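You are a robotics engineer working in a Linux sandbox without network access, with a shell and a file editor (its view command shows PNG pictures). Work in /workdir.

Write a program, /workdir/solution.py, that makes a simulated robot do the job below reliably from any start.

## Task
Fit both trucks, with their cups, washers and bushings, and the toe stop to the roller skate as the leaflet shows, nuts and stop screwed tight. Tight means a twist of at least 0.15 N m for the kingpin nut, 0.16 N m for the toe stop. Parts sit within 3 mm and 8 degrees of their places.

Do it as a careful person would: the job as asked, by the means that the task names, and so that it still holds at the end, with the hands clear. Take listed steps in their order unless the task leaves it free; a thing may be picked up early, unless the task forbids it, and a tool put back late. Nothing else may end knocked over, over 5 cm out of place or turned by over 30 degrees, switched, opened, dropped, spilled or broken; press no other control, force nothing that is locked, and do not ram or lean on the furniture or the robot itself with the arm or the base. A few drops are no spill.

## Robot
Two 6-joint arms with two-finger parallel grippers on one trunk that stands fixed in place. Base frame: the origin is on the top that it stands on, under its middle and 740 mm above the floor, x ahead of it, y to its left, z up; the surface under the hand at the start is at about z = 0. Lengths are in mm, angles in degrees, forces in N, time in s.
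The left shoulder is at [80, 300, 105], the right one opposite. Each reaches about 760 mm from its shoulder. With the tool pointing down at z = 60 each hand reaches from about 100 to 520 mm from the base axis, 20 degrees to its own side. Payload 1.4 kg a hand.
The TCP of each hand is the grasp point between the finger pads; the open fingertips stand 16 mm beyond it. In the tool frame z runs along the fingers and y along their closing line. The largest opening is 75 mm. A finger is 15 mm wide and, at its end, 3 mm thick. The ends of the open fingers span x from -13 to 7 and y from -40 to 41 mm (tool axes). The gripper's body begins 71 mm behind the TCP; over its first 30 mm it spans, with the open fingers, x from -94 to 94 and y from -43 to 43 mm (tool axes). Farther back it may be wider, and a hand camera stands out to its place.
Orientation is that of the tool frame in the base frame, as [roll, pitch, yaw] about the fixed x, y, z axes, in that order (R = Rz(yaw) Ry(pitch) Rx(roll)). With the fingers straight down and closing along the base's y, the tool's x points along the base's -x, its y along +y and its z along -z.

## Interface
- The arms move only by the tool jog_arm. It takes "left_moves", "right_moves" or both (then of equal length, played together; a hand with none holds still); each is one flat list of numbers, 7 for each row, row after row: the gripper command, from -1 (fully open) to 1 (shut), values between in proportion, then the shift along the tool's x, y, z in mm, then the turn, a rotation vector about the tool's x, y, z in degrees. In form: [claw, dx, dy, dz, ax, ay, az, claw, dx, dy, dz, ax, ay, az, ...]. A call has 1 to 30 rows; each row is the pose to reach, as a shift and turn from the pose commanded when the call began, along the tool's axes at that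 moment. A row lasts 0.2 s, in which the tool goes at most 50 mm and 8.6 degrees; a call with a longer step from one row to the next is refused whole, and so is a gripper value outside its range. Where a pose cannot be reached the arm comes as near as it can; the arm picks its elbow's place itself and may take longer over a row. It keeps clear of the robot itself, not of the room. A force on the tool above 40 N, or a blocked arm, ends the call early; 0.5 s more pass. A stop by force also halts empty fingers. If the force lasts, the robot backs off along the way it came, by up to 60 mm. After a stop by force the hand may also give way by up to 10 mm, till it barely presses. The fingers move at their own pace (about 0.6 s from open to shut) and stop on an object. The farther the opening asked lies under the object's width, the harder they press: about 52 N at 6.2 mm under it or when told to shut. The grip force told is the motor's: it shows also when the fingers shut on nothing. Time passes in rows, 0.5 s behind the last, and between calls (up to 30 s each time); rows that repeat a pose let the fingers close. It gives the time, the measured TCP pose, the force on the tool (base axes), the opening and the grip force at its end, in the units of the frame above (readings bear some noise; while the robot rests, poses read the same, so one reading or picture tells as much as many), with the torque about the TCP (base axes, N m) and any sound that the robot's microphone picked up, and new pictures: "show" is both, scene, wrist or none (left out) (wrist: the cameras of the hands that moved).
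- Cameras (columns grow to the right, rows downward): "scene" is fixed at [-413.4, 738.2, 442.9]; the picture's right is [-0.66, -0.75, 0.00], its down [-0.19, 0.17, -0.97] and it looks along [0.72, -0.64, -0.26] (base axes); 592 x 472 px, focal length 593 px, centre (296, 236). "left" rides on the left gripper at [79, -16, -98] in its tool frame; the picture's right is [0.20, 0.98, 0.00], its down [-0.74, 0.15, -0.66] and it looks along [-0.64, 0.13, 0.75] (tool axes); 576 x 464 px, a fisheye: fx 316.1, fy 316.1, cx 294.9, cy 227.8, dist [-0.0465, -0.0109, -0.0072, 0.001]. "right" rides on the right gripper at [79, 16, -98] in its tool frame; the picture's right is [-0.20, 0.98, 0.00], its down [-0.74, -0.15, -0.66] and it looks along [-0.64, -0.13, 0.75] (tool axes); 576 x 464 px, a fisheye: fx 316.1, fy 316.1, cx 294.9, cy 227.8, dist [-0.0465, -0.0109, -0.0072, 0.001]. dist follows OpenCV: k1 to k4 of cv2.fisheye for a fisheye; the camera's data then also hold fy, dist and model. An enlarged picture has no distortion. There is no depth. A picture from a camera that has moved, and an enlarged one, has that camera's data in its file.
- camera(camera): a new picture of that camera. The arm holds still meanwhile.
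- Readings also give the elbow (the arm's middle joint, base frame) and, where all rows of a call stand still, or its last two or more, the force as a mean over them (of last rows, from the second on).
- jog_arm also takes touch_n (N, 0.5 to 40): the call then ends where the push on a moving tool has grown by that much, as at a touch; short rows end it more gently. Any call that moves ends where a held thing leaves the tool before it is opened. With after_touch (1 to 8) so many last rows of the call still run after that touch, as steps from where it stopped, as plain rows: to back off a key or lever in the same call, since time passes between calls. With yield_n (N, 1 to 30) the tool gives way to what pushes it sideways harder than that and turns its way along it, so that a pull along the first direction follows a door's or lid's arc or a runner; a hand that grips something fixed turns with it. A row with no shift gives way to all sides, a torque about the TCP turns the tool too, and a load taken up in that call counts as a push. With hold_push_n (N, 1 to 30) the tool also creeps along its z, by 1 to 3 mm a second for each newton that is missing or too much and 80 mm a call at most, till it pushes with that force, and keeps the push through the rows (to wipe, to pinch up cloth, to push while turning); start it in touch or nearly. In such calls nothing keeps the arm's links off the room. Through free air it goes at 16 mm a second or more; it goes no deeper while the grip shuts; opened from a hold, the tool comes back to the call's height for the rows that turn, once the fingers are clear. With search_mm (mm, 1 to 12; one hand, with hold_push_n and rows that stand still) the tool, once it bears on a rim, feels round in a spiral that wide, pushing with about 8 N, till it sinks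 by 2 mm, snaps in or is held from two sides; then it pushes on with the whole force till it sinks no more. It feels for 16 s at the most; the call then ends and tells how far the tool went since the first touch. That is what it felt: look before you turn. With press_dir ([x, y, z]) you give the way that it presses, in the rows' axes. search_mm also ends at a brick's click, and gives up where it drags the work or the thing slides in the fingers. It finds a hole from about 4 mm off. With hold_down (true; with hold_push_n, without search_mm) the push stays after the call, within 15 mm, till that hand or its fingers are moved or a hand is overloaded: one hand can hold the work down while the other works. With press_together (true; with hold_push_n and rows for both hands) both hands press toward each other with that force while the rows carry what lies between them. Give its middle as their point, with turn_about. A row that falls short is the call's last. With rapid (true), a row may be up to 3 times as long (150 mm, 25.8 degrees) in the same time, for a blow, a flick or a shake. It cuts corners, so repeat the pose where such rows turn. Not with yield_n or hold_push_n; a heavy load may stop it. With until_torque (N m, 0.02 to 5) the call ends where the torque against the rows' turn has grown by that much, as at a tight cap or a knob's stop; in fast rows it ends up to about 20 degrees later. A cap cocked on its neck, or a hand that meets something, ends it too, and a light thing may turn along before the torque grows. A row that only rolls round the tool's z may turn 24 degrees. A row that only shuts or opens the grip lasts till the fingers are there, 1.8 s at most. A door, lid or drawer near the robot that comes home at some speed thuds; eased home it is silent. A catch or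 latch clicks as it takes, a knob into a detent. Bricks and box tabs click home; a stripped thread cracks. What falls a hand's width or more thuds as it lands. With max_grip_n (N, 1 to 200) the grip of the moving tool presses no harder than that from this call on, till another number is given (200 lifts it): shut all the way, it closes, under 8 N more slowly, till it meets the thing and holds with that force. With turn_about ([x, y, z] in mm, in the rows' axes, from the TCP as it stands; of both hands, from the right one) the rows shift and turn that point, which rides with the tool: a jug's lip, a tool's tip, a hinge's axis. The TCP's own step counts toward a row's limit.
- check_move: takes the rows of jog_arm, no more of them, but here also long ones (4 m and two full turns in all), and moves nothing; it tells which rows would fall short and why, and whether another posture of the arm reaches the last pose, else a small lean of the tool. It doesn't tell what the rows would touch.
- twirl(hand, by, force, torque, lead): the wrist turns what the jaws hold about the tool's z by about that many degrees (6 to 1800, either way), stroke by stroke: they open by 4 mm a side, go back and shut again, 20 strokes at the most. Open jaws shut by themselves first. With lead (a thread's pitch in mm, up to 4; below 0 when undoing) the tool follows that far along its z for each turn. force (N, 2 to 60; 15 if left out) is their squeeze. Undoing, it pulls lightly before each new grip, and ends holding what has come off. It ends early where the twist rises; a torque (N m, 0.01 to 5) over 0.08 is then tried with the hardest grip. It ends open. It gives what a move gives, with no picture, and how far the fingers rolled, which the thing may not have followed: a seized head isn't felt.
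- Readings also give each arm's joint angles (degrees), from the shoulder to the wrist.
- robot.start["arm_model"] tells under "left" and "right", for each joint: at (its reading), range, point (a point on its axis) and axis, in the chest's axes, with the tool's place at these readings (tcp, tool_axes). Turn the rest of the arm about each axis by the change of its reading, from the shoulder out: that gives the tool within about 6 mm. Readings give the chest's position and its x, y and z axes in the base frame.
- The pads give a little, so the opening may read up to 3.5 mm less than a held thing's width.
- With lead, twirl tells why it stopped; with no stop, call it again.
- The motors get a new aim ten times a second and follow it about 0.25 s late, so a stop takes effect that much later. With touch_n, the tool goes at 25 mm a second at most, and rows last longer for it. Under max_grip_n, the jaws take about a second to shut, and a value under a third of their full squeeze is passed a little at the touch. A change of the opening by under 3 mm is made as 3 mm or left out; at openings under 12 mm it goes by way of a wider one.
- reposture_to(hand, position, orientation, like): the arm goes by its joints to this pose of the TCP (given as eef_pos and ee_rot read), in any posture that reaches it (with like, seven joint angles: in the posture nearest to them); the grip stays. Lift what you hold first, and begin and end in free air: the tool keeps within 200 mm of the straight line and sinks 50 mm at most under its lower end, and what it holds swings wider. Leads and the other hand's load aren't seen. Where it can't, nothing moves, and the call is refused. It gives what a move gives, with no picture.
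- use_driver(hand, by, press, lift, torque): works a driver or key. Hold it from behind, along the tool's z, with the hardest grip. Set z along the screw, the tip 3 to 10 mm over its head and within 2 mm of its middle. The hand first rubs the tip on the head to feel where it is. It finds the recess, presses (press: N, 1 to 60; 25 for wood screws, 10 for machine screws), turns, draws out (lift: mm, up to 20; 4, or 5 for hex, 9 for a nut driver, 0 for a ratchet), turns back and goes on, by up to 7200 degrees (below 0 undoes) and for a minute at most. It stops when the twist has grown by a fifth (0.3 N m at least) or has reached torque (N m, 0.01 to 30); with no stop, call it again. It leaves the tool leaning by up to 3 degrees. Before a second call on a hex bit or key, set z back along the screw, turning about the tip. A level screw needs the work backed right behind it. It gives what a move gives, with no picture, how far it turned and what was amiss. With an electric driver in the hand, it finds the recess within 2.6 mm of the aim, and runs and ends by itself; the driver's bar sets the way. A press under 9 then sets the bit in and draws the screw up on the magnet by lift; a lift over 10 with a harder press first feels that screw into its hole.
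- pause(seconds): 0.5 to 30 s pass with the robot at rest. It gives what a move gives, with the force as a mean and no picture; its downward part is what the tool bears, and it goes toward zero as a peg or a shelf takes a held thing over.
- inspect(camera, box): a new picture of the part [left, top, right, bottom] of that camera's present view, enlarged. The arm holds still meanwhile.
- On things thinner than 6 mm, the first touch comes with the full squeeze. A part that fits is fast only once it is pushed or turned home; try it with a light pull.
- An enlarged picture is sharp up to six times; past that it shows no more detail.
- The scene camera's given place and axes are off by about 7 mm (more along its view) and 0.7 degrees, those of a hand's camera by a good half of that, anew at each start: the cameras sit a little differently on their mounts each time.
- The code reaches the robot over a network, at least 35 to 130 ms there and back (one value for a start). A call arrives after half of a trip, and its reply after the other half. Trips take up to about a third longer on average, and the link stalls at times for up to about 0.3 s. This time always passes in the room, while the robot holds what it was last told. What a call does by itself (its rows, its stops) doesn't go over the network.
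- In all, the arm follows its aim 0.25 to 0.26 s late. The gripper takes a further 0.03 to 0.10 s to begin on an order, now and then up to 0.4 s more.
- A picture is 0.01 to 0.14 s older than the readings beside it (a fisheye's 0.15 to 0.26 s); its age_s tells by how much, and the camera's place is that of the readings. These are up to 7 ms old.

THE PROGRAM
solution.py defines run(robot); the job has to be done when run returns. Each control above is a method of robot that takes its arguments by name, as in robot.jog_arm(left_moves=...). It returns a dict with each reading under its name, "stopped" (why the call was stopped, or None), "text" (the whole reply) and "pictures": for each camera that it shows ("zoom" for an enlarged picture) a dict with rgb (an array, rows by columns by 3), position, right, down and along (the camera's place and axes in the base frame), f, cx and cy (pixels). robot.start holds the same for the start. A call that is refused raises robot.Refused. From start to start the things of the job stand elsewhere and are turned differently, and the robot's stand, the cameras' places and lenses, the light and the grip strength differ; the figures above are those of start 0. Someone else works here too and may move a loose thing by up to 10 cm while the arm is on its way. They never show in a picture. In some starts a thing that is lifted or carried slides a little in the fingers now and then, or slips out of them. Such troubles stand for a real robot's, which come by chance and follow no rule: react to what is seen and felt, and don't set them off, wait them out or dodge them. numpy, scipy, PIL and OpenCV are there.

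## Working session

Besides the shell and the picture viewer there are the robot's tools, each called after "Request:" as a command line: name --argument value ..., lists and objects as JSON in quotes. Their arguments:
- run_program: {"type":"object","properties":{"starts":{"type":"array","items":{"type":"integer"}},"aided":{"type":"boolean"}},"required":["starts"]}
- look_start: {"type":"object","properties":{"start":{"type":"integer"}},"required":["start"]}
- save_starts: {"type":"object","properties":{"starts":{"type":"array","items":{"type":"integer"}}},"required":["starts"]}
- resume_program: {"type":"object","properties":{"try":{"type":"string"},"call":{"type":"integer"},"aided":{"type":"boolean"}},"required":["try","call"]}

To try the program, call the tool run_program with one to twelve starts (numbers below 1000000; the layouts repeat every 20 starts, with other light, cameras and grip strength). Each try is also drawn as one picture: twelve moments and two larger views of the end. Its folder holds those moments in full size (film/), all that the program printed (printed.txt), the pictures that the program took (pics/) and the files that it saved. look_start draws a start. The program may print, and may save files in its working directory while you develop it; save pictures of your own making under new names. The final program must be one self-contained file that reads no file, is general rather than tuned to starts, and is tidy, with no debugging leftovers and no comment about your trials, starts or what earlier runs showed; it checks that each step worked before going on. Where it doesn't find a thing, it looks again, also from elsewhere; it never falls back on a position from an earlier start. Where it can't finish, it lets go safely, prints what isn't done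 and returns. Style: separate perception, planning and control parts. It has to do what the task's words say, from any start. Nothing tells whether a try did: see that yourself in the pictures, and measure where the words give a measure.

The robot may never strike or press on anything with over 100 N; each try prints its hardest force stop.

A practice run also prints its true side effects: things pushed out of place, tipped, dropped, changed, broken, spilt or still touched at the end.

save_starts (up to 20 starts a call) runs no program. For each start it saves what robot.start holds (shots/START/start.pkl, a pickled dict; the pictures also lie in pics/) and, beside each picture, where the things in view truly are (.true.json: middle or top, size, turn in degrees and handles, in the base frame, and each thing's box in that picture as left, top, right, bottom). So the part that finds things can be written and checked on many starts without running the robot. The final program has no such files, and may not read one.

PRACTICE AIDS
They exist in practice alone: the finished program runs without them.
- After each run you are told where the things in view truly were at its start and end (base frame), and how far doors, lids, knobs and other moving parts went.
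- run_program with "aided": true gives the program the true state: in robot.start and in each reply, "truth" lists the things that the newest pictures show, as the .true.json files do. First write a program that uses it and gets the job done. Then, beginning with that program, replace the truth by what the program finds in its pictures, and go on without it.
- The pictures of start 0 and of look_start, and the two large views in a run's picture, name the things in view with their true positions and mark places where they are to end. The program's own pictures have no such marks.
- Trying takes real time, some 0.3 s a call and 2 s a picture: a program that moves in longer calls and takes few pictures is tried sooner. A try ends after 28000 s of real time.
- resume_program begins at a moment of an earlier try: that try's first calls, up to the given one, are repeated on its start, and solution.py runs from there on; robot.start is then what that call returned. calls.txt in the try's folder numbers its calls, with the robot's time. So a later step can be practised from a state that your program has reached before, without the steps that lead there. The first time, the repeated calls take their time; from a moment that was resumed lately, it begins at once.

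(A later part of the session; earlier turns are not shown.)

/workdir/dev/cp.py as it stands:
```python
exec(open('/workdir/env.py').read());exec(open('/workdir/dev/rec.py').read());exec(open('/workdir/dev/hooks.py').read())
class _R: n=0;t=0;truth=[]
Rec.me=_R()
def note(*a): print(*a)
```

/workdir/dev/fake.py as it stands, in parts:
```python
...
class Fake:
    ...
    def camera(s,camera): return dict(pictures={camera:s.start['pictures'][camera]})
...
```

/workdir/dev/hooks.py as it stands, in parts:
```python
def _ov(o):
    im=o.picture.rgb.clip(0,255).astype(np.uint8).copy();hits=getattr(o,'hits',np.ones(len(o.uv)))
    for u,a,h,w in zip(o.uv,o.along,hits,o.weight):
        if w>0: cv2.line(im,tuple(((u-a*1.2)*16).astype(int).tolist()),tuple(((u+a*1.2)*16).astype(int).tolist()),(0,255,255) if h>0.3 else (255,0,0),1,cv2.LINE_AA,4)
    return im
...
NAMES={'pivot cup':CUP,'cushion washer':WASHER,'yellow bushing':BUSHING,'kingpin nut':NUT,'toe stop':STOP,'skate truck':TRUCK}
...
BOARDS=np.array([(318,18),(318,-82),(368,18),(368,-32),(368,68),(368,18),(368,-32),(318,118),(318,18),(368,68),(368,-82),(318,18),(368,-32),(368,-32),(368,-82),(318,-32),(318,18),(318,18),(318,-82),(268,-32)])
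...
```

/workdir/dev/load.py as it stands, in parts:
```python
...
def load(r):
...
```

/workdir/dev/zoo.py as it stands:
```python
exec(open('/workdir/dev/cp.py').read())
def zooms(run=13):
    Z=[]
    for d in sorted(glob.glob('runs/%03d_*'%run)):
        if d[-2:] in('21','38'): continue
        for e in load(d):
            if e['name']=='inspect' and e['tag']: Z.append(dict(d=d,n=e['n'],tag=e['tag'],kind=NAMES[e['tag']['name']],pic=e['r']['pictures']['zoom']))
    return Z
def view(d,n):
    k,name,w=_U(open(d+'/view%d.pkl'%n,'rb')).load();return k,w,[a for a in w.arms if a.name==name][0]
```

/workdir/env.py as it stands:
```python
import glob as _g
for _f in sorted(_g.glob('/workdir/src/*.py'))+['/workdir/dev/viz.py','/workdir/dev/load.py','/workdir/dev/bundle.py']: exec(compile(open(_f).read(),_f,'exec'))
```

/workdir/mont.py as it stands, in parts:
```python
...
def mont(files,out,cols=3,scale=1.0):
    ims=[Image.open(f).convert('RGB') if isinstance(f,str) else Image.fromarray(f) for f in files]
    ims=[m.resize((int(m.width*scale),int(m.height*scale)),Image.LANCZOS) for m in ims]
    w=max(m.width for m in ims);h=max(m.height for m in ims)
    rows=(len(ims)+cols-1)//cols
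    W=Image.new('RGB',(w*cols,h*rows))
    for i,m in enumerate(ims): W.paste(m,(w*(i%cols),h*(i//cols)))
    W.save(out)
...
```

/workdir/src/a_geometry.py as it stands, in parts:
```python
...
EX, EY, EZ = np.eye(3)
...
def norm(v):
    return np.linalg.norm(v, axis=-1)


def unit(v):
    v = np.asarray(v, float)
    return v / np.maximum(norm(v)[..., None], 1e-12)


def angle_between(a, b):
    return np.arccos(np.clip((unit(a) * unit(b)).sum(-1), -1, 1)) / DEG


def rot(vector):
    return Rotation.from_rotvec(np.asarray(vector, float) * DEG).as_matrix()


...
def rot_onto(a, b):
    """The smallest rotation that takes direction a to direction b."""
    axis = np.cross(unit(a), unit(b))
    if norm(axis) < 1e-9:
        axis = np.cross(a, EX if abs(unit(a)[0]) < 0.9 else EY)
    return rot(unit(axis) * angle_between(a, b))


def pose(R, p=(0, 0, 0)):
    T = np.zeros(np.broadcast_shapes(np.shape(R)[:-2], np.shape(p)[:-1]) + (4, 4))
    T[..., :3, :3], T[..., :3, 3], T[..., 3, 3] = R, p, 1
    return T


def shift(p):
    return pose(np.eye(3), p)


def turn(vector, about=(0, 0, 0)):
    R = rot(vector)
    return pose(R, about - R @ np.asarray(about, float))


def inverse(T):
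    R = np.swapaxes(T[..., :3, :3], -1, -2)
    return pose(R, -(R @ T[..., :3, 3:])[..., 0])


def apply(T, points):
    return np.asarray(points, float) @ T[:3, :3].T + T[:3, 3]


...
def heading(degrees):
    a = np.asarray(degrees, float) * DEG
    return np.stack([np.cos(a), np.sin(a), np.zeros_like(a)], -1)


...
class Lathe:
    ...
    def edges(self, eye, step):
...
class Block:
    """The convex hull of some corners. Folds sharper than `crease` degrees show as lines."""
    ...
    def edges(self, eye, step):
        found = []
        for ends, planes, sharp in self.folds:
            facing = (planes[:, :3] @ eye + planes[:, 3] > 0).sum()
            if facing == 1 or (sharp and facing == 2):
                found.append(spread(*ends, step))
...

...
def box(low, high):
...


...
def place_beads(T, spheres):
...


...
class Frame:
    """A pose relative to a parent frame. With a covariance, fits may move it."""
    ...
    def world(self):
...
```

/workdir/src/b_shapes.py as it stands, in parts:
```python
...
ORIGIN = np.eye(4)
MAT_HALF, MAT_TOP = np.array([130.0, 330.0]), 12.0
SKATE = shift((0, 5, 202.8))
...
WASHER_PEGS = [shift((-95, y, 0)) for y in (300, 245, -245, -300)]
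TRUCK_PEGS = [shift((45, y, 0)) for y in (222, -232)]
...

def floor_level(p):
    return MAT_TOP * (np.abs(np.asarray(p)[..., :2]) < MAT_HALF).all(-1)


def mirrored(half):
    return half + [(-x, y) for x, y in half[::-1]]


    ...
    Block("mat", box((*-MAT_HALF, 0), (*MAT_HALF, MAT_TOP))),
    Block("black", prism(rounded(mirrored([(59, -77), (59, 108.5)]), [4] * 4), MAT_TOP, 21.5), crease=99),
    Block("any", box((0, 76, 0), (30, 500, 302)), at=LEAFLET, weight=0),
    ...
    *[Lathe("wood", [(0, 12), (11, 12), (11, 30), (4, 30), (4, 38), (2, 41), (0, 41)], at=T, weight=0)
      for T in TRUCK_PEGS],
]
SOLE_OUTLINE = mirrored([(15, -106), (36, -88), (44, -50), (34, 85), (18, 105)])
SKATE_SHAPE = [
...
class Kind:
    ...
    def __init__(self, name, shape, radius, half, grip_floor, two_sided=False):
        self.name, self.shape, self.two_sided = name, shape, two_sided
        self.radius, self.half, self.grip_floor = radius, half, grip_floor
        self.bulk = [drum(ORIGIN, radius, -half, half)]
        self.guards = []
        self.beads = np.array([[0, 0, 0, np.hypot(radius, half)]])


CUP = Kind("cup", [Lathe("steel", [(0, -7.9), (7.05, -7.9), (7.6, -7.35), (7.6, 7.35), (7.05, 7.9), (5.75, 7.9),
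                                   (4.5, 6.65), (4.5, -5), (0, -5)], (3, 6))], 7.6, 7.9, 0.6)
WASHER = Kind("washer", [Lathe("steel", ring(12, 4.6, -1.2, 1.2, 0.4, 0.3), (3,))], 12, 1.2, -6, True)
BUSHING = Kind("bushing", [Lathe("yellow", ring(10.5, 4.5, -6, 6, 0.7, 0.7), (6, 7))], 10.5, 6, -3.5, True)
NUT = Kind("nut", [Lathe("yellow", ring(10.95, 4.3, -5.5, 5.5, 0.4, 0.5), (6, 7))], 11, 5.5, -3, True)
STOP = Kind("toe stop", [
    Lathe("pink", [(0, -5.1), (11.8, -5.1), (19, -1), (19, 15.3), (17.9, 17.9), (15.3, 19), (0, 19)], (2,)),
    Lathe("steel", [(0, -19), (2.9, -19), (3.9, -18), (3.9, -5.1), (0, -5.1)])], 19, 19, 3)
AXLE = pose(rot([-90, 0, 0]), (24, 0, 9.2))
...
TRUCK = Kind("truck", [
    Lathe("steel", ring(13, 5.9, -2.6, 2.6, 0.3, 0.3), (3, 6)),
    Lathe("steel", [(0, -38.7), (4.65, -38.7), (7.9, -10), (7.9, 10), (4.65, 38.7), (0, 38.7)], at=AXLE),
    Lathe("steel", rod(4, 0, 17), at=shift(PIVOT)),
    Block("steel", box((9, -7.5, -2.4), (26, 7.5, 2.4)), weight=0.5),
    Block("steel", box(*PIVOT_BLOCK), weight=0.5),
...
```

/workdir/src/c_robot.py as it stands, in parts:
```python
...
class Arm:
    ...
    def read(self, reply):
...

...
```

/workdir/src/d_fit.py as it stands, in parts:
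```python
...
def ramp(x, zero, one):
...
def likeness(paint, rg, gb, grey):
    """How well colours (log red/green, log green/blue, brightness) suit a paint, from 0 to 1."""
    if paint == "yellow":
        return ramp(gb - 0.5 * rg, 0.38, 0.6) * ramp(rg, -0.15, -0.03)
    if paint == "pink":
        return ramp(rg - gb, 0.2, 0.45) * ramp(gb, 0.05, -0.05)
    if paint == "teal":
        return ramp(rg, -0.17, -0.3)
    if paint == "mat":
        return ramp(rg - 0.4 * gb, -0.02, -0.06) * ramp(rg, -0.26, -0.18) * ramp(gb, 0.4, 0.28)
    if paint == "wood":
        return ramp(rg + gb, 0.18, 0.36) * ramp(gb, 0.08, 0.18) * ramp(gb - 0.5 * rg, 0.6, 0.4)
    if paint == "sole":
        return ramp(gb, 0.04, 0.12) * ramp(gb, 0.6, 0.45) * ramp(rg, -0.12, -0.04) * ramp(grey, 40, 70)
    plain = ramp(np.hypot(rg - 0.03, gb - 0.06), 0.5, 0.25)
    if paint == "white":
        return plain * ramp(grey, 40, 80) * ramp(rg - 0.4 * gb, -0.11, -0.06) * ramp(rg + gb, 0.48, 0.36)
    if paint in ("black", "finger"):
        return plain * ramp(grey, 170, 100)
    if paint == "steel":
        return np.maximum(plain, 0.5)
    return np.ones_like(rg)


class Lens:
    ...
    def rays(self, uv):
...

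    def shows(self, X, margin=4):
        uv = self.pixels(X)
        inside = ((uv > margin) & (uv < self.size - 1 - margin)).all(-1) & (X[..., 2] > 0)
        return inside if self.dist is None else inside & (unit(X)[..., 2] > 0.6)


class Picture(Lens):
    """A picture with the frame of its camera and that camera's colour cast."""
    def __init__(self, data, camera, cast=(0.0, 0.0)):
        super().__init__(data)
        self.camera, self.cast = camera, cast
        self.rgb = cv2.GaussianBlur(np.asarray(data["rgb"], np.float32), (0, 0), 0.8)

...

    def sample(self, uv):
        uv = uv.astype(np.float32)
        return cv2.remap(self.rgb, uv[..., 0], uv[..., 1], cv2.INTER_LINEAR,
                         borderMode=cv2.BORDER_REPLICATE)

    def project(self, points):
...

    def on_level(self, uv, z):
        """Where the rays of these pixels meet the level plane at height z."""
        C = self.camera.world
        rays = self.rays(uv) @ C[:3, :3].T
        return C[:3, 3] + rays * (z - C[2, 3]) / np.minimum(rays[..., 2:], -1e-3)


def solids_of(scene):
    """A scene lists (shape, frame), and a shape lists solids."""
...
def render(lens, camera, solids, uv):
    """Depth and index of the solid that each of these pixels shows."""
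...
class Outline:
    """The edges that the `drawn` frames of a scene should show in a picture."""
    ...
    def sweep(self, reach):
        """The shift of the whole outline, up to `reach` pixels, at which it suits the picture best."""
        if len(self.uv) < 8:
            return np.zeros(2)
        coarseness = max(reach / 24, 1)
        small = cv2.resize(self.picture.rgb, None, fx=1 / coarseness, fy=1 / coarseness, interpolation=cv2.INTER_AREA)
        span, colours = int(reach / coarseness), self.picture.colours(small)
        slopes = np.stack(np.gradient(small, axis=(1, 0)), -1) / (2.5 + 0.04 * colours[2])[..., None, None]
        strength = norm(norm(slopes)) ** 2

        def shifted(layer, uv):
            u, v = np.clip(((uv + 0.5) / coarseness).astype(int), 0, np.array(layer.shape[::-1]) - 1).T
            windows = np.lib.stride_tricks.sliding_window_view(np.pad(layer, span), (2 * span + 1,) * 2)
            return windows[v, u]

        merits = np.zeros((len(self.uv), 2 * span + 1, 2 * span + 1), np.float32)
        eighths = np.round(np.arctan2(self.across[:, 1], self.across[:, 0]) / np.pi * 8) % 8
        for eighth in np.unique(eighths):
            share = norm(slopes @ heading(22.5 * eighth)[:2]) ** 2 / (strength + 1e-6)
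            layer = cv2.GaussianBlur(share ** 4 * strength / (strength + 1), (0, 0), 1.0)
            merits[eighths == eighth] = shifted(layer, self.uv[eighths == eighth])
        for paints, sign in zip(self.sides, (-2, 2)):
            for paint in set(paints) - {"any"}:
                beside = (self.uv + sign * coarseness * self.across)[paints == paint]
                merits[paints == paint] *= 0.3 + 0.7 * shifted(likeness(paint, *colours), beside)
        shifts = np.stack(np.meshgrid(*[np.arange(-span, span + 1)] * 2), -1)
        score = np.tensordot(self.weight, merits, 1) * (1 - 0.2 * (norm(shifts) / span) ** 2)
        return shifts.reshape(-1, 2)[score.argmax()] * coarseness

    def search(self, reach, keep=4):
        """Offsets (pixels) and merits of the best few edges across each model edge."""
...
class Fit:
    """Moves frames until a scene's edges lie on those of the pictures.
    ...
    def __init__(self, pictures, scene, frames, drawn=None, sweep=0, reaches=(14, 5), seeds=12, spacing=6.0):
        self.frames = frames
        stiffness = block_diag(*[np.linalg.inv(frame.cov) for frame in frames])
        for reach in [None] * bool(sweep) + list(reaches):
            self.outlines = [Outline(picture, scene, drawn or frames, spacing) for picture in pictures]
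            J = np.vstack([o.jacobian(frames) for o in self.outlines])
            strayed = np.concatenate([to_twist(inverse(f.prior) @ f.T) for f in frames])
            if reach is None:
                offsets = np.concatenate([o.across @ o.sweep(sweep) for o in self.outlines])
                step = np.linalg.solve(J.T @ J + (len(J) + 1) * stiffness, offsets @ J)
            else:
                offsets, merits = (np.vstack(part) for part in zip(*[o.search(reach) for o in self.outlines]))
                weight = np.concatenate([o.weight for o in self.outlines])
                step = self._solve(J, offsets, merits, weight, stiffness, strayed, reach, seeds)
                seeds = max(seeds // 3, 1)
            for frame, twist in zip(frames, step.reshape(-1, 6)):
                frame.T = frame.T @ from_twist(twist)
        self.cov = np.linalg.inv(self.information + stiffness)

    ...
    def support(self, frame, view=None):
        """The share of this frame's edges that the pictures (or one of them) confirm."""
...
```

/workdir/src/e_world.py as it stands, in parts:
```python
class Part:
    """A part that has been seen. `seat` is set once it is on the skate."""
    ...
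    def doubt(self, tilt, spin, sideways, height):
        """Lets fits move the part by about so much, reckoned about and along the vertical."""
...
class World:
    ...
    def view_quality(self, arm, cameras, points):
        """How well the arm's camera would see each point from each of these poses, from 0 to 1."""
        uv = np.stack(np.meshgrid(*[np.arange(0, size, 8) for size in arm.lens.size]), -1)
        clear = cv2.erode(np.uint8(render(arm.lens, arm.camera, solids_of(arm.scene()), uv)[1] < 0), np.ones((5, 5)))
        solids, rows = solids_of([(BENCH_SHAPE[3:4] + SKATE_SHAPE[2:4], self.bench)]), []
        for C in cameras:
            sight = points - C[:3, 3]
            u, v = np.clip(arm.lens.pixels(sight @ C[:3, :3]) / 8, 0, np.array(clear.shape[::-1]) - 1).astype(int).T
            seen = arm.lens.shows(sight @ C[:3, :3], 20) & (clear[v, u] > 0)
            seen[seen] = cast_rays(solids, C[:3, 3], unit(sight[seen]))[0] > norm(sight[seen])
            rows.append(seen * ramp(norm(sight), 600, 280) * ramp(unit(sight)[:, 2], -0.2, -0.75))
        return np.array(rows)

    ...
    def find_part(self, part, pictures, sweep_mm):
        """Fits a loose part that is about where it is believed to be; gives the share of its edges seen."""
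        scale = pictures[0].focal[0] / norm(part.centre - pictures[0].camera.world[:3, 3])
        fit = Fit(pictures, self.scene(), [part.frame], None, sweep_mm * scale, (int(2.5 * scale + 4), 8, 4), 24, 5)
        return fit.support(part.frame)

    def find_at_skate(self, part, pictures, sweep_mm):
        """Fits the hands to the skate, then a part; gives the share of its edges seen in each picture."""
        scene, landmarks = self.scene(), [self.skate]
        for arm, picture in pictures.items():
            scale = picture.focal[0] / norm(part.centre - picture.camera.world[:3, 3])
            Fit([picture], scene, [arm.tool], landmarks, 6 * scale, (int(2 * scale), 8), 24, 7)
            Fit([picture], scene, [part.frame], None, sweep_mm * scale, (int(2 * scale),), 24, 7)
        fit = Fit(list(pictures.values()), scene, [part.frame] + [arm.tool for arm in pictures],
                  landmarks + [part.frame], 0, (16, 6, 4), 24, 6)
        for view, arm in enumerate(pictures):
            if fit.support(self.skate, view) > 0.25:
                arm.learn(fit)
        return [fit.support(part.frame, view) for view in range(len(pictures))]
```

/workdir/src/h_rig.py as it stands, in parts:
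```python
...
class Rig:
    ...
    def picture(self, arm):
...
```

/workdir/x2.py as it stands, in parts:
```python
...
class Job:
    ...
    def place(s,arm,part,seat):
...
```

View /workdir/pics/m.png

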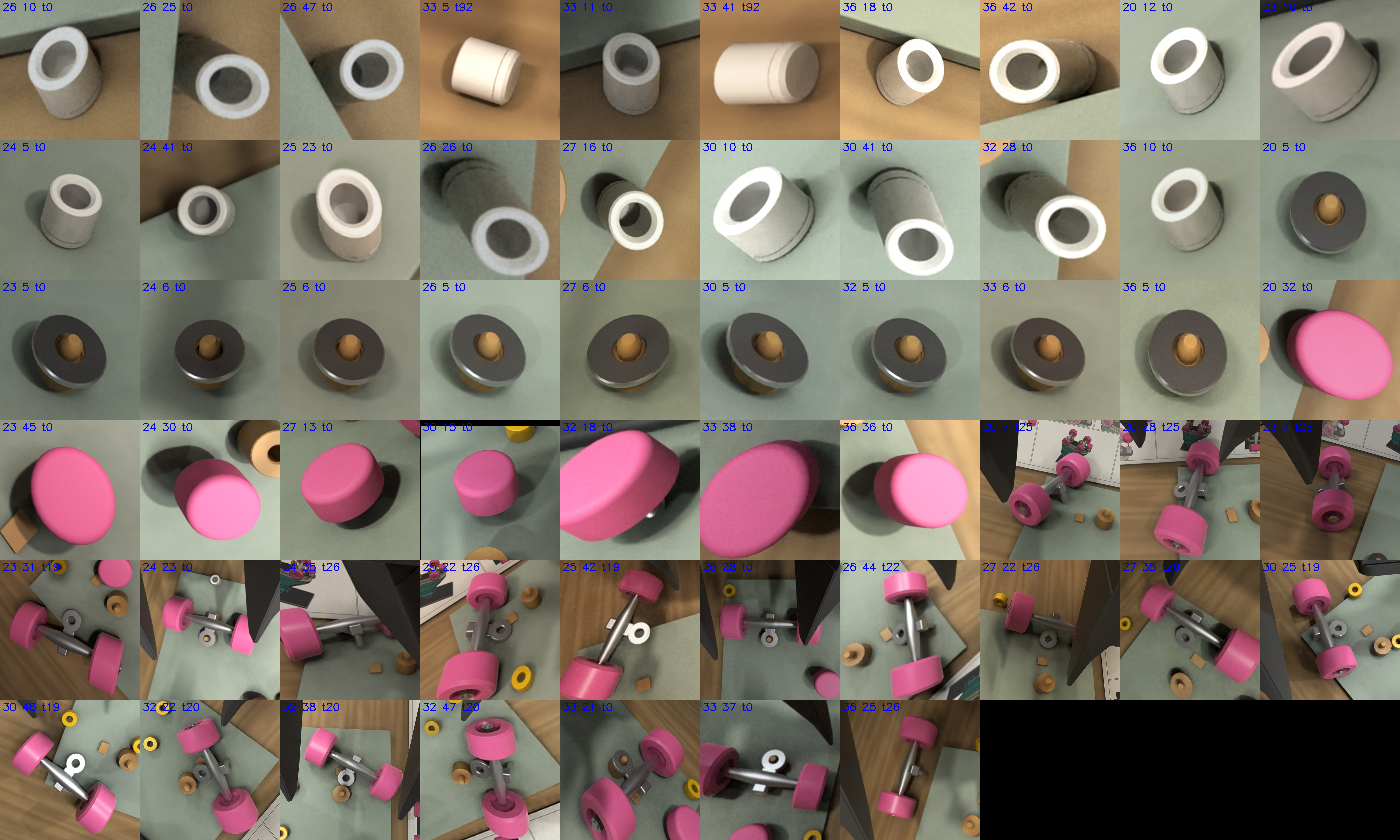

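```bash
cd /workdir && cat > dev/ed.py <<'EOF'
def sub(f,a,b):
    f='/workdir/'+f;s=open(f).read();assert s.count(a)==1,(f,s.count(a),a);open(f,'w').write(s.replace(a,b))
def cut(f,a,z,b):
    f='/workdir/'+f;s=open(f).read();assert s.count(a)==1,(f,s.count(a),a);i=s.index(a);j=s.index(z,i+1) if z else len(s);open(f,'w').write(s[:i]+b+s[j:])
EOF
python3 - <<'EOF'
exec(open('/workdir/dev/ed.py').read())
sub('src/b_shapes.py','''      for T in TRUCK_PEGS],
]''','''      for T in TRUCK_PEGS],
    *[Block("wood", box((38, y - 7, 12), (52, y + 7, 15)), weight=0) for y in (258, -268)],
]''')
sub('src/b_shapes.py','''[(0, -7.9), (7.05, -7.9), (7.6, -7.35), (7.6, 7.35), (7.05, 7.9), (5.75, 7.9),
                                   (4.5, 6.65), (4.5, -5), (0, -5)], (3, 6))]''','''[(0, -7.9), (7.05, -7.9), (7.6, -7.35), (7.6, -4.9), (7.6, 7.35), (7.05, 7.9),
                                   (5.75, 7.9), (4.5, 6.65), (4.5, -5), (0, -5)], (2, 3, 4, 7))]''')
sub('src/d_fit.py','''        self.camera, self.cast = camera, cast
''','''        self.camera, self.cast, self._reduced = camera, cast, {}
''')
sub('src/d_fit.py','''    def sample(self, uv):''','''    def reduced(self, coarseness):
        """The colours of a smaller copy, and its edges in each of eight directions."""
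        if coarseness not in self._reduced:
            small = cv2.resize(self.rgb, None, fx=1 / coarseness, fy=1 / coarseness, interpolation=cv2.INTER_AREA)
            slopes = np.stack(np.gradient(small, axis=(1, 0)), -1) / (2.5 + 0.04 * small.mean(-1))[..., None, None]
            strength = norm(norm(slopes)) ** 2
            shares = [norm(slopes @ heading(22.5 * eighth)[:2]) ** 2 / (strength + 1e-6) for eighth in range(8)]
            self._reduced[coarseness] = self.colours(small), [
                cv2.GaussianBlur(np.float32(share ** 4 * strength / (strength + 1)), (0, 0), 1.0) for share in shares]
        return self._reduced[coarseness]

    def sample(self, uv):''')
cut('src/d_fit.py','''        """The shift of the whole outline''','''        def shifted''','''        """The shift of the whole outline, up to `reach` pixels, at which it suits the picture best, and how well."""
        if len(self.uv) < 8:
            return np.zeros(2), 0.0
        coarseness = max(reach / 24, 1)
        span, (colours, edges) = int(reach / coarseness), self.picture.reduced(coarseness)

''')
cut('src/d_fit.py','''            share = norm(slopes @''','''        for paints, sign''','''            merits[eighths == eighth] = shifted(edges[int(eighth)], self.uv[eighths == eighth])
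''')
sub('src/d_fit.py','[score.argmax()] * coarseness','[score.argmax()] * coarseness, score.max() / np.sqrt(self.weight.sum() + 1)')
sub('src/d_fit.py','o.sweep(sweep) for','o.sweep(sweep)[0] for')
sub('src/d_fit.py','''    def shows(self''','''    def grid(self, step):
        return np.stack(np.meshgrid(*[np.arange(0, size, step) for size in self.size]), -1)

    def shows(self''')
sub('src/d_fit.py','''    def on_level(self''','''    def scale(self, point):
        """Pixels to the millimetre at a point."""
        X = apply(inverse(self.camera.world), point)
        return self.focal[0] / (max(X[2], 30) if self.dist is None else norm(X))

    def on_level(self''')
cut('src/e_world.py','''        uv = np.stack(np.meshgrid(*[np.arange(0, size, 8)''','''        solids, rows''','''        hand = render(arm.lens, arm.camera, solids_of(arm.scene()), arm.lens.grid(8))[1]
        clear = cv2.erode(np.uint8(hand < 0), np.ones((5, 5)))
''')
sub('src/e_world.py','scale = pictures[0].focal[0] / norm(part.centre - pictures[0].camera.world[:3, 3])','scale = pictures[0].scale(part.centre)')
sub('src/e_world.py','scale = picture.focal[0] / norm(part.centre - picture.camera.world[:3, 3])','scale = picture.scale(part.centre)')
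EOF
cat > src/e_x_spot.py <<'EOF'


class Spotter:
    """Finds what may be loose parts, other than the known ones, in a wide picture."""

    def __init__(self, world, picture):
        self.picture, solids, uv = picture, solids_of(world.scene()), picture.grid(2)
        self.depth, which = render(picture, picture.camera, solids, uv)
        paints = np.array([solid.paint for solid, _, _ in solids] + ["any"])[which]
        inside = picture.shows(picture.rays(uv), 1)
        ground = cv2.erode(np.uint8(np.isin(which, (0, 1, 2)) & inside & (self.depth < 600)), np.ones((3, 3))) > 0
        colours = picture.colours(picture.rgb[::2, ::2])
        yellow, pink = (likeness(paint, *colours) > 0.5 for paint in ("yellow", "pink"))
        steep = norm(np.stack(np.gradient(np.log(picture.rgb.mean(-1) + 15)), -1))
        steep = cv2.dilate(steep, np.ones((2, 2)))[::2, ::2] > 0.055
        table, raised_ground = (cv2.erode(np.uint8(np.isin(which, k)), np.ones((5, 5))) > 0 for k in ((0,), (1,)))
        raised_ground |= cv2.erode(np.uint8(which == 2), np.ones((7, 7))) > 0
        plain = (raised_ground & steep) | (table & (likeness("wood", *colours) < 0.5))
        plain &= cv2.dilate(np.uint8(yellow | pink), np.ones((7, 7))) == 0
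        self.masks = {"yellow": yellow & ground, "pink": pink & ground, "steel": plain & ground}
        self.wheel_signs = np.float32(np.where(pink, np.where(ground, 1, 0.5), -1) * inside
                                      * ~np.isin(paints, ("finger", "teal", "sole", "pink")))

    def spots(self, paint):
        """The places and areas (square mm) of patches of a paint, largest first."""
        mask = cv2.morphologyEx(np.uint8(self.masks[paint]), cv2.MORPH_CLOSE, np.ones((3, 3)))
        count, labels, _, middles = cv2.connectedComponentsWithStats(mask)
        areas = np.bincount(labels.ravel(), np.minimum(2 * self.depth / self.picture.focal[0], 5).ravel() ** 2)
        return [(self.picture.on_level(2 * middles[i], 33 if paint == "pink" else 16), areas[i])
                for i in np.argsort(-areas) if i > 0 and areas[i] > 50]

    def axle(self, place):
        """The best pose for a truck's axle with a wheel near a place, and the share of the wheels that is pink."""
        rims = np.concatenate([np.c_[heading(np.arange(0, 360, 30))[:, :2] * 25, np.full(12, along)]
                               for along in (-67, -43, 43, 67)])[:, [0, 2, 1]]
        rng, count = np.random.default_rng(0), 1500
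        yaw = rng.uniform(0, 360, count)
        guesses = np.c_[np.zeros(count), yaw, place + heading(yaw + 90) * rng.uniform(0, 60, (count, 1))]
        for scatter in (2.5, 1.5, 1, 0.6, 0.3):
            guesses = guesses + scatter * rng.standard_normal((count, 5)) * (1, 3, 3, 3, 1.5)
            guesses[:, 0], guesses[:, 4] = guesses[:, 0].clip(-7, 7), guesses[:, 4].clip(27, 42)
            T = pose(rot(guesses[:, 1:2] * EZ) @ rot(guesses[:, :1] * EX), guesses[:, 2:])
            uv = np.float32(self.picture.project(place_beads(T, rims)) / 2)
            shares = cv2.remap(self.wheel_signs, uv[..., 0], uv[..., 1], cv2.INTER_LINEAR).mean(1)
            guesses = np.repeat(guesses[np.argsort(-shares)[:count // 30]], 30, 0)
        return T[shares.argmax()], shares.max()


def resting_poses(kind, picture, place):
    """The ways in which a round part may lie where the picture shows this place."""
    levels = set(floor_level(place + 24 * heading(np.arange(0, 360, 45))))
    if (np.abs(place[:2] - (0, 16)) < (70, 104)).all():
        levels.add(21.5)
    axes = [EZ, *heading(np.arange(0, 180, 15)), *unit(heading(np.arange(0, 360, 30)) + EZ)]
    if kind is WASHER:
        axes = axes[:1]
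    elif not kind.two_sided:
        axes += [-axis for axis in axes[:13]]
    heights = [kind.half * abs(axis[2]) + kind.radius * norm(axis[:2]) for axis in axes]
    return [pose(rot_onto(EZ, axis), picture.on_level(picture.project(place), level + height))
            for level in levels for axis, height in zip(axes, heights)]


def best_match(world, picture, guesses, sweep_mm, doubt):
    """Of some guessed parts, the one that a close-up bears out best, fitted, and the share of its edges seen."""
    scale, scene = picture.scale(guesses[0].centre), visible_scene(world.scene(), picture)

    def with_part(part):
        return scene + [(part.kind.shape, part.frame)]

    merits = [Outline(picture, with_part(part), [part.frame], 8).sweep(sweep_mm * scale)[1] for part in guesses]
    results = []
    for part in (guesses[i] for i in np.argsort(merits)[::-1][:6]):
        part.doubt(*doubt)
        fit = Fit([picture], with_part(part), [part.frame], None, sweep_mm * scale, (int(2.5 * scale + 4), 8, 4), 12, 6)
        outline = fit.outlines[0]
        results.append(((outline.hits - 0.25) @ outline.weight, part, fit.support(part.frame)))
    return max(results, key=lambda result: result[0])[1:]


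def visible_scene(scene, picture):
    """The scene without the solids that the picture doesn't show."""
    solids = solids_of(scene)
    return [([solids[i][0]], solids[i][1]) for i in np.unique(render(picture, picture.camera, solids, picture.grid(12))[1])
            if i >= 0]


def identify_round(world, picture, place, kinds):
    guesses = [Part(kind, T) for kind in kinds for T in resting_poses(kind, picture, place)]
    return best_match(world, picture, guesses, 15, (6, 6, 8, 1.5))


def identify_truck(world, picture, axle):
    """Fits the wheels first, then tries the hanger on either side at all angles about the axle."""
    wheels, scale = Frame(axle @ shift(-AXLE[:3, 3]), (4, 0.01, 5, 6, 6, 6)), picture.scale(axle[:3, 3])
    Fit([picture], world.scene() + [(TRUCK.shape[1:2] + TRUCK.shape[-2:], wheels)], [wheels], None, 0,
        (int(9 * scale), int(4 * scale), 5), 24, 6)
    guesses = [Part(TRUCK, wheels.T @ turn(EZ * yaw, AXLE[:3, 3]) @ turn(-EY * roll, AXLE[:3, 3]))
               for yaw in (0, 180) for roll in range(-10, 140, 9)]
    return best_match(world, picture, guesses, 1.5, (4, 2, 3, 3))


def facets(world, picture, part):
    """How far (mm) a ring's rims swell and shrink twelve times round, as those of a nut do."""
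    outline = Outline(picture, world.scene() + [(part.kind.shape, part.frame)], [part.frame], 2)
    local, scale = apply(inverse(part.frame.world), outline.points), picture.scale(part.centre)
    offsets, merits = outline.search(int(0.8 * scale) + 1, 1)
    gain = (outline.gain @ part.frame.world[:3, :2] * unit(local[:, :2])).sum(1)
    angle, waves = np.arctan2(local[:, 1], local[:, 0]), []
    for outer, upper in itertools.product((False, True), repeat=2):
        rows = ((norm(local[:, :2]) > 8) == outer) & (local[:, 2] * (2 * upper - 1) > 4.5) & (merits[:, 0] > 0.2)
        if rows.sum() > 30:
            smooth = np.concatenate([f(np.outer(angle[rows], range(5))) for f in (np.cos, np.sin)], 1) * gain[rows, None]
            rest = offsets[rows, 0] - smooth @ np.linalg.lstsq(smooth, offsets[rows, 0], rcond=1e-3)[0]
            waves.append((np.clip(rest / gain[rows], -0.25, 0.25) * np.exp(12j * angle[rows]), gain[rows] ** 2 * (0.4 + 0.6 * outer)))
    if not waves:
        return 0.0
    wave, weight = (np.concatenate(each) for each in zip(*waves))
    return 2 * abs(wave @ weight) / weight.sum()
EOF
cat > t2.py <<'EOF'
exec(open('dev/zoo.py').read())
import collections
stat=collections.Counter();FP=[];t0=time.time();nv=0;ax=[]
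for d in sorted(glob.glob('runs/013_*')):
    if d[-2:] in ('21','38','25','27','30'): continue
    L=load(d);B=np.r_[BOARDS[int(d[-2:])%20],0];TR=[(NAMES[t['name']],t['centre']-B) for t in L[0]['r']['truth'] if t['name'] in NAMES]
    for n in range(9):
        k,w,a=view(d,n);e=[e for e in L if e['n']<=k and e['name']=='camera' and a.name in e['r']['pictures']][-1];p=Picture(e['r']['pictures'][a.name],a.camera,a.cast)
        w.parts=[Part(WASHER,T@shift(EZ*23.2)) for T in WASHER_PEGS];S=Spotter(w,p);nv+=1
        for paint,K in (('yellow',(NUT,BUSHING)),('steel',(CUP,)),('pink',(STOP,TRUCK))):
            sp=S.spots(paint)
            for kind,c in TR:
                if kind in K and w.view_quality(a,[a.camera.world],c[None])[0,0]>.4:
                    hit=[ar for q,ar in sp if norm(q-c)<(85 if kind is TRUCK else 25 if kind is STOP else 18)];stat[kind.name,bool(hit)]+=1
                    if not hit: print('miss',d[-2:],n,kind.name,c)
            for q,ar in sp:
                if not any(kind in K and norm(q-c)<(85 if kind is TRUCK else 25) for kind,c in TR): FP.append((paint,d[-2:],n,q[:2].round(),int(ar)))
                if paint=='pink' and ar>300:
                    T,sh=S.axle(q);kind,c=min([t for t in TR if t[0] in K],key=lambda t:norm(t[1]-q)-50*(t[0] is TRUCK));ax.append((kind is TRUCK,sh,norm(T[:3,3]-c),ar))
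print(stat,(time.time()-t0)/nv,collections.Counter(f[0] for f in FP));print(*[f[1:3]+(*f[3].astype(int).tolist(),f[4]) for f in FP if f[0]!='steel'][:30]);print(*[(*f[3].astype(int).tolist(),f[4]) for f in FP if f[0]=='steel'][::4][:50])
ax=np.array(ax);print('stop',np.sort(ax[ax[:,0]==0,1])[-5:],np.sort(ax[ax[:,0]==0,3])[[0,1,-2,-1]]);t=ax[ax[:,0]==1];print(np.histogram(t[:,1],np.arange(0,1.1,.1))[0],np.sort(t[t[:,1]>.6,2])[[0,-3,-2,-1]])
EOF
python3 t2.py
```

```text
miss 20 3 cup [-119.  -21.   20.]
miss 23 1 cup [-118.   14.   20.]
miss 24 1 cup [  61. -324.   20.]
miss 26 8 bushing [ -95. -150.   18.]
miss 32 1 cup [-123. -150.   20.]
miss 36 5 bushing [ -37. -155.   18.]
miss 36 7 nut [-115.  140.   18.]
Counter({('bushing', True): 84, ('nut', True): 44, ('truck', True): 37, ('cup', True): 34, ('toe stop', True): 18, ('cup', False): 4, ('bushing', False): 2, ('nut', False): 1}) 0.23368356341407412 Counter({'steel': 477, 'pink': 2})
('24', 2, 168, 505, 154) ('24', 8, 173, 512, 192)
(84, 298, 468) (-28, 63, 75) (13, -39, 63) (28, -24, 624) (356, -68, 85) (-122, 15, 2150) (-25, 62, 167) (68, 298, 54) (138, 411, 184) (-77, -172, 121) (99, -44, 1364) (33, -45, 423) (227, 33, 1983) (-227, -384, 1620) (-79, -307, 104) (-26, 62, 108) (94, -51, 1316) (102, -257, 235) (-60, -186, 72) (-80, 304, 78) (34, -41, 445) (-67, -181, 163) (237, -639, 7607) (2, -310, 240) (-76, -180, 100) (-340, 34, 471) (19, 399, 206) (-276, 379, 2202) (62, 225, 112) (-90, -647, 12149) (-82, -251, 132) (-127, 173, 904) (-51, 78, 110) (-129, -242, 567) (102, 294, 1234) (46, -256, 1269) (362, -175, 329) (-4, 12, 58) (363, -226, 1294) (368, -493, 213) (366, -26, 151) (-74, -184, 53) (10, 95, 86) (-303, -287, 3710) (30, -35, 637) (368, -543, 69) (367, -511, 52) (103, -28, 977) (72, -83, 268) (-286, 293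, 3570)
stop [0.41 0.46 0.5  0.5  0.53] [ 325.39  368.7  1588.67 1593.42]
[ 0  1  2  2  6  4 16 11 22 32] [ 3.75 25.5  28.55 29.02]
```

```bash
cd /workdir && cat > t3.py <<'EOF'
exec(open('dev/zoo.py').read())
from multiprocessing import Pool
Z=[z for z in zooms() if z['kind'].name[:2] in sys.argv[1].split(',')]
def job(i):
    z=Z[i];k,w,a=view(z['d'],z['tag']['view']);p=Picture(z['pic'],a.camera,a.cast);c=z['tag']['c'];rng=np.random.default_rng(i);t0=time.process_time();kind=z['kind']
    if kind is TRUCK:
        L=load(z['d']);e=[e for e in L if e['n']<=k and e['name']=='camera' and a.name in e['r']['pictures']][-1];S=Spotter(w,Picture(e['r']['pictures'][a.name],a.camera,a.cast))
        A=[S.axle(q) for q,ar in S.spots('pink') if norm(q-c)<85]
        if not A or max(x[1] for x in A)<.6: return None
        part,sup=identify_truck(w,p,max(A,key=lambda x:x[1])[0]);cc=apply(part.frame.T,(13.5,0,0));f=(np.degrees(np.arctan2(*part.frame.T[1::-1,0]))-z['tag']['yaw']+180)%360-180
    else:
        kinds={CUP:(CUP,WASHER),NUT:(BUSHING,),BUSHING:(BUSHING,),STOP:(STOP,)}[kind];part,sup=identify_round(w,p,c+np.r_[rng.normal(0,3,2),0],kinds);cc=part.centre;f=facets(w,p,part) if kind in(NUT,BUSHING) else 0
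    o=Outline(p,w.scene()+[(part.kind.shape,part.frame)],[part.frame]);u=o.uv.mean(0);s=np.ptp(o.uv,axis=0).max()*.6/80
    im=cv2.warpAffine(_ov(o),np.array([[-s,0,u[0]+80*s],[0,-s,u[1]+80*s]]),(160,160),flags=cv2.WARP_INVERSE_MAP|cv2.INTER_LINEAR);cv2.putText(im,'%s %d %.2f'%(z['d'][-2:],z['n'],sup),(2,10),0,.35,(0,0,255))
    tilt=angle_between(part.axis,EZ);tt=z['tag']['tilt']
    if kind.two_sided: tilt,tt=min(tilt,180-tilt),min(tt,180-tt)
    m=render(p,a.camera,solids_of([(part.kind.shape,part.frame)]),p.grid(4))[1]==0;rg,gb,gr=p.colours(p.rgb[::4,::4][m])
    return dict(i=i,k=kind.name,ok=part.kind.name,sup=sup,e=cc-c,t=tilt-tt,f=f,dt=time.process_time()-t0,im=im,sat=np.percentile(gb,80))
with Pool(2) as P: R=[r for r in P.map(job,range(len(Z))) if r]
pickle.dump(R,open('/tmp/R.pkl','wb'));bad=[]
for k in set(r['k'] for r in R):
    Q=[r for r in R if r['k']==k];g=lambda key:np.array([r[key] for r in Q]);pc=lambda x:np.percentile(x,[0,5,50,95,100])
    print(k,len(Q),'sup',pc(g('sup')),'err',pc(norm(g('e'))),'tilt',pc(g('t')),'f',pc(g('f')),'sat',pc(g('sat')),'dt %.1f'%g('dt').mean(),np.median(g('e'),0))
    bad+=[r for r in Q if norm(r['e'])>(12 if k=='truck' else 6) or abs(r['t'])>7 or r['sup']<.35 or (k=='truck' and abs(r['f'])>8) or (k=='nut' and r['f']<.05) or (k=='bushing' and r['f']>.04)]
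print([(r['k'][:2],int(norm(r['e'])),int(r['t']),round(float(r['f']),2)) for r in bad[:30]]);mont([r['im'] for r in bad[:30]],'pics/m.png',10)
EOF
export OMP_NUM_THREADS=1 OPENBLAS_NUM_THREADS=1; time python3 t3.py cu,nu,bu,to,tr
```

```text
multiprocessing.pool.RemoteTraceback: 
"""
Traceback (most recent call last):
  File "/workdir/t3.py", line 18, in job
    return dict(i=i,k=kind.name,ok=part.kind.name,sup=sup,e=cc-c,t=tilt-tt,f=f,dt=time.process_time()-t0,im=im,sat=np.percentile(gb,80))
                                                                                                                   ~~~~~~~~~~~~~^^^^^^^
IndexError: index -1 is out of bounds for axis 0 with size 0
"""

The above exception was the direct cause of the following exception:

Traceback (most recent call last):
  File "/workdir/t3.py", line 19, in <module>
    with Pool(2) as P: R=[r for r in P.map(job,range(len(Z))) if r]
                                     ~~~~~^^^^^^^^^^^^^^^^^^^
IndexError: index -1 is out of bounds for axis 0 with size 0

real	1m26.530s
user	2m31.753s
sys	0m1.002s
```

View /workdir/pics/m.png

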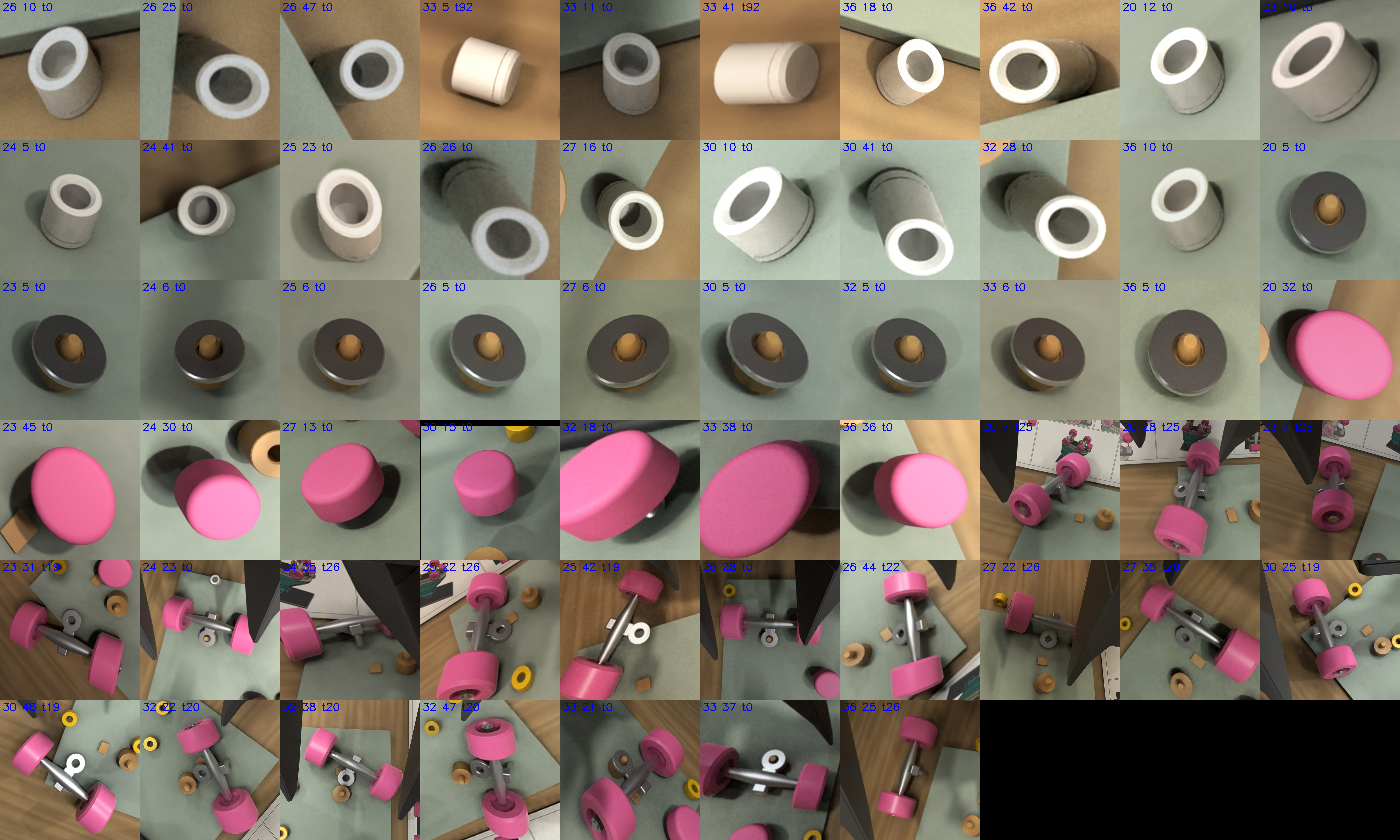

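```bash
cd /workdir && sed -i 's/np.percentile(gb,80)/np.percentile(np.r_[gb,0],80)/' t3.py && export OMP_NUM_THREADS=1 OPENBLAS_NUM_THREADS=1; python3 t3.py cu,nu,bu,to,tr 2>&1 | tail -8 | sed -E 's/ +/ /g'
```

```text
nut 48 sup [0.27 0.31 0.55 0.65 0.68] err [ 0.13 0.51 2.35 4.87 15.22] tilt [-3.4 -0.33 1.07 2.28 3.69] f [0.03 0.07 0.1 0.12 0.13] sat [0.7 0.8 1.03 1.29 1.32] dt 0.3 [-1.35 1.02 1.41]
toe stop 22 sup [0.44 0.49 0.63 0.75 0.82] err [ 0.44 0.52 1.38 2.53 15.42] tilt [ 0.1 0.16 0.57 1.73 178.49] f [0. 0. 0. 0. 0.] sat [-0.31 -0.31 -0.27 -0.23 -0.22] dt 0.5 [0.1 0.07 1.11]
truck 40 sup [0.42 0.49 0.57 0.65 0.7 ] err [0.57 0.68 1.68 4.25 8.56] tilt [-4.64 -2.16 -0.01 2.6 30.12] f [-0.98 -0.52 -0.03 0.4 1.08] sat [0. 0.01 0.05 0.16 0.26] dt 2.0 [ 0.16 -0.24 1.01]
cup 51 sup [0.6 0.64 0.75 0.84 0.93] err [ 1.22 1.44 2.86 4.38 11.72] tilt [0.02 0.25 0.66 2.69 4. ] f [0. 0. 0. 0. 0.] sat [0.08 0.09 0.13 0.2 0.25] dt 0.5 [ 0.48 1.26 -1.52]
bushing 75 sup [0.31 0.48 0.68 0.77 0.82] err [ 0.16 0.64 1.45 2.89 11.28] tilt [-1.54 -1.08 1.43 2.89 4.37] f [0. 0. 0.01 0.02 0.03] sat [0.9 0.96 1.57 1.97 2.14] dt 0.3 [-0.28 0.46 0.76]
[('nu', 0, 0, 0.11), ('nu', 0, 1, 0.03), ('nu', 2, 2, 0.07), ('nu', 15, -3, 0.08), ('nu', 1, 2, 0.1), ('nu', 0, 2, 0.12), ('nu', 0, 1, 0.1), ('to', 15, 178, 0.0), ('tr', 8, 30, 0.32), ('cu', 11, 4, 0.0), ('bu', 0, 0, 0.02), ('bu', 11, -1, 0.03)]
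```

View /workdir/pics/m.png

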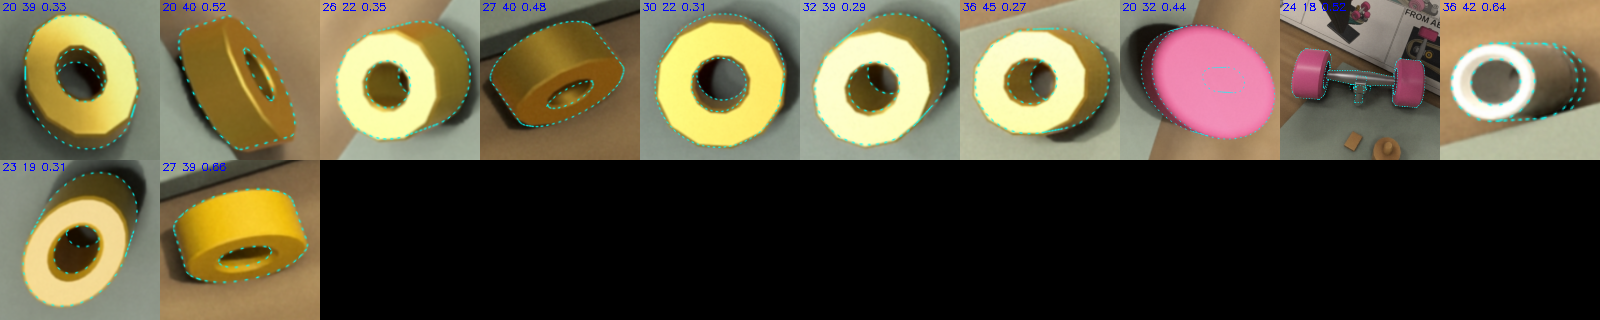

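```bash
cd /workdir && python3 - <<'EOF'
exec(open('/workdir/dev/ed.py').read())
sub('src/d_fit.py','''        return ramp(gb - 0.5 * rg, 0.38, 0.6) * ramp(rg, -0.15, -0.03)''','''        return ramp(gb - 0.5 * rg + 0.38 * ramp(grey, 190, 230), 0.38, 0.6) * ramp(rg, -0.15, -0.03)''')
cut('src/e_x_spot.py','''    levels = set(floor_level''','''    axes = [EZ''','')
cut('src/e_x_spot.py','''    heights = [kind.half''','''def best_match''','''    poses = [pose(rot_onto(EZ, axis), picture.on_level(picture.project(place), level + kind.drop(axis)))
             for axis in axes for level in (0, MAT_TOP, STAND_TOP)]
    return [T for T in poses if supported(kind, T, 12)]


def supported(kind, T, leeway):
    """Whether a round part has a floor under it, give or take `leeway` sideways."""
    levels = floor_level(T[:3, 3] + leeway * heading(np.arange(0, 360, 45)))
    return np.abs(levels - T[2, 3] + kind.drop(T[:3, 2])).min() < 5.5


''')
cut('src/e_x_spot.py','''    results = []''','''def visible_scene''','''    upright = [i for i, part in enumerate(guesses) if part.axis[2] == 1]
    results = []
    for part in (guesses[i] for i in {*np.argsort(merits)[-6:], *upright}):
        part.doubt(*doubt)
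        fit = Fit([picture], with_part(part), [part.frame], None, sweep_mm * scale, (int(2.5 * scale + 4), 8, 4), 12, 6)
        merit = (fit.outlines[0].hits - 0.25) @ fit.outlines[0].weight
        likely = part.kind is TRUCK or supported(part.kind, part.frame.T, 3)
        results.append((merit * (1 if likely else 0.6), part, fit.support(part.frame)))
    return max(results, key=lambda result: result[0])[1:]


''')
cut('src/b_shapes.py','def floor_level','def mirrored','''def floor_level(p):
    xy = np.asarray(p)[..., :2]
    return np.where((np.abs(xy - (0, 16)) < (59, 93)).all(-1), STAND_TOP, MAT_TOP * (np.abs(xy) < MAT_HALF).all(-1))


''')
sub('src/b_shapes.py','MAT_HALF, MAT_TOP = np.array([130.0, 330.0]), 12.0','MAT_HALF, MAT_TOP, STAND_TOP = np.array([130.0, 330.0]), 12.0, 21.5')
sub('src/b_shapes.py','MAT_TOP, 21.5), crease','MAT_TOP, STAND_TOP), crease')
sub('src/b_shapes.py','''np.hypot(radius, half)]])
''','''np.hypot(radius, half)]])

    def drop(self, axis):
        """How far the part reaches below its middle when its axis points this way."""
        return self.half * abs(axis[2]) + self.radius * norm(axis[:2])
''')
EOF
cat > t2.py <<'EOF'
exec(open('dev/zoo.py').read())
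# radial edge offsets per profile corner, with the part fixed at its true height
import collections
D=collections.defaultdict(list);RR=collections.defaultdict(list)
for z in zooms():
    kind=z['kind']
    if kind is TRUCK or z['tag']['tilt'] not in(0,180): continue
    k,w,a=view(z['d'],z['tag']['view']);p=Picture(z['pic'],a.camera,a.cast);c=z['tag']['c'].copy();c[2]=23.2 if kind is WASHER else floor_level(c)+kind.half
    part=Part(kind,shift(c));part.doubt(1,.1,30,30);sup=w.find_part(part,[p],6);e=a.camera.world[:3,3]
    if sup>.35: RR[kind.name].append((norm(part.centre-e)/norm(c-e),sup))
for k,v in RR.items(): v=np.array(v);print(k,len(v),np.percentile(v[:,0]*100,[10,50,90]),np.percentile(v[:,1],[0,10,50]))
EOF
python3 t2.py; python3 - <<'EOF'
exec(open('/workdir/dev/cp.py').read())
import re,collections
C=collections.Counter()
for r in (9,10,11):
    for e in load(r):
        if isinstance(e['r'],dict):
            for l in e['r'].get('text','').split('\n'):
                if not re.match(r'(left_|right_|chest|time_s|truth|truly)',l) and len(l)<400: C[re.sub(r'-?[\d.]+','#',l)[:260]]+=1
            C['STOP '+re.sub(r'-?[\d.]+','#',str(e['r'].get('stopped')))]+=1
for k,v in C.most_common(20): print(v,k)
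EOF
```

```text
457 STOP None
183 left joints allow a turn about the tool's z of: [#, #]
135 # times; it has an f, cx and cy of its own
131 right joints allow a turn about the tool's z of: [#, #]
10 taken
6 right hand out of reach, approached as far as the arm can: row # (row #: joint # at its end (# is at the shoulder); short by # mm and # degrees)
5 right hand out of reach, approached as far as the arm can: row # (row #: the arm would meet the other arm; short by # mm and # degrees)
1 stopped in row # (left hand): the torque grew by the amount asked; the commanded pose is now the measured one
1 STOP stopped in row # (left hand): the torque grew by the amount asked; the commanded pose is now the measured one
1 stopped in row # (right hand): the torque grew by the amount asked; the commanded pose is now the measured one
1 STOP stopped in row # (right hand): the torque grew by the amount asked; the commanded pose is now the measured one
```

```bash
cd /workdir && sed -i 's/part.doubt(1,.1,30,30)/w.parts=[part];part.doubt(1,.1,30,30)/' t2.py && python3 t2.py
```

```text
washer 40 [ 99.66 100.31 101.05] [0.58 0.62 0.69]
bushing 63 [ 99.02  99.6  100.07] [0.39 0.52 0.68]
nut 36 [100.91 101.42 101.88] [0.37 0.55 0.65]
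cup 49 [100.53 101.38 101.78] [0.63 0.7  0.77]
toe stop 22 [ 99.3   99.62 100.13] [0.48 0.52 0.63]
```

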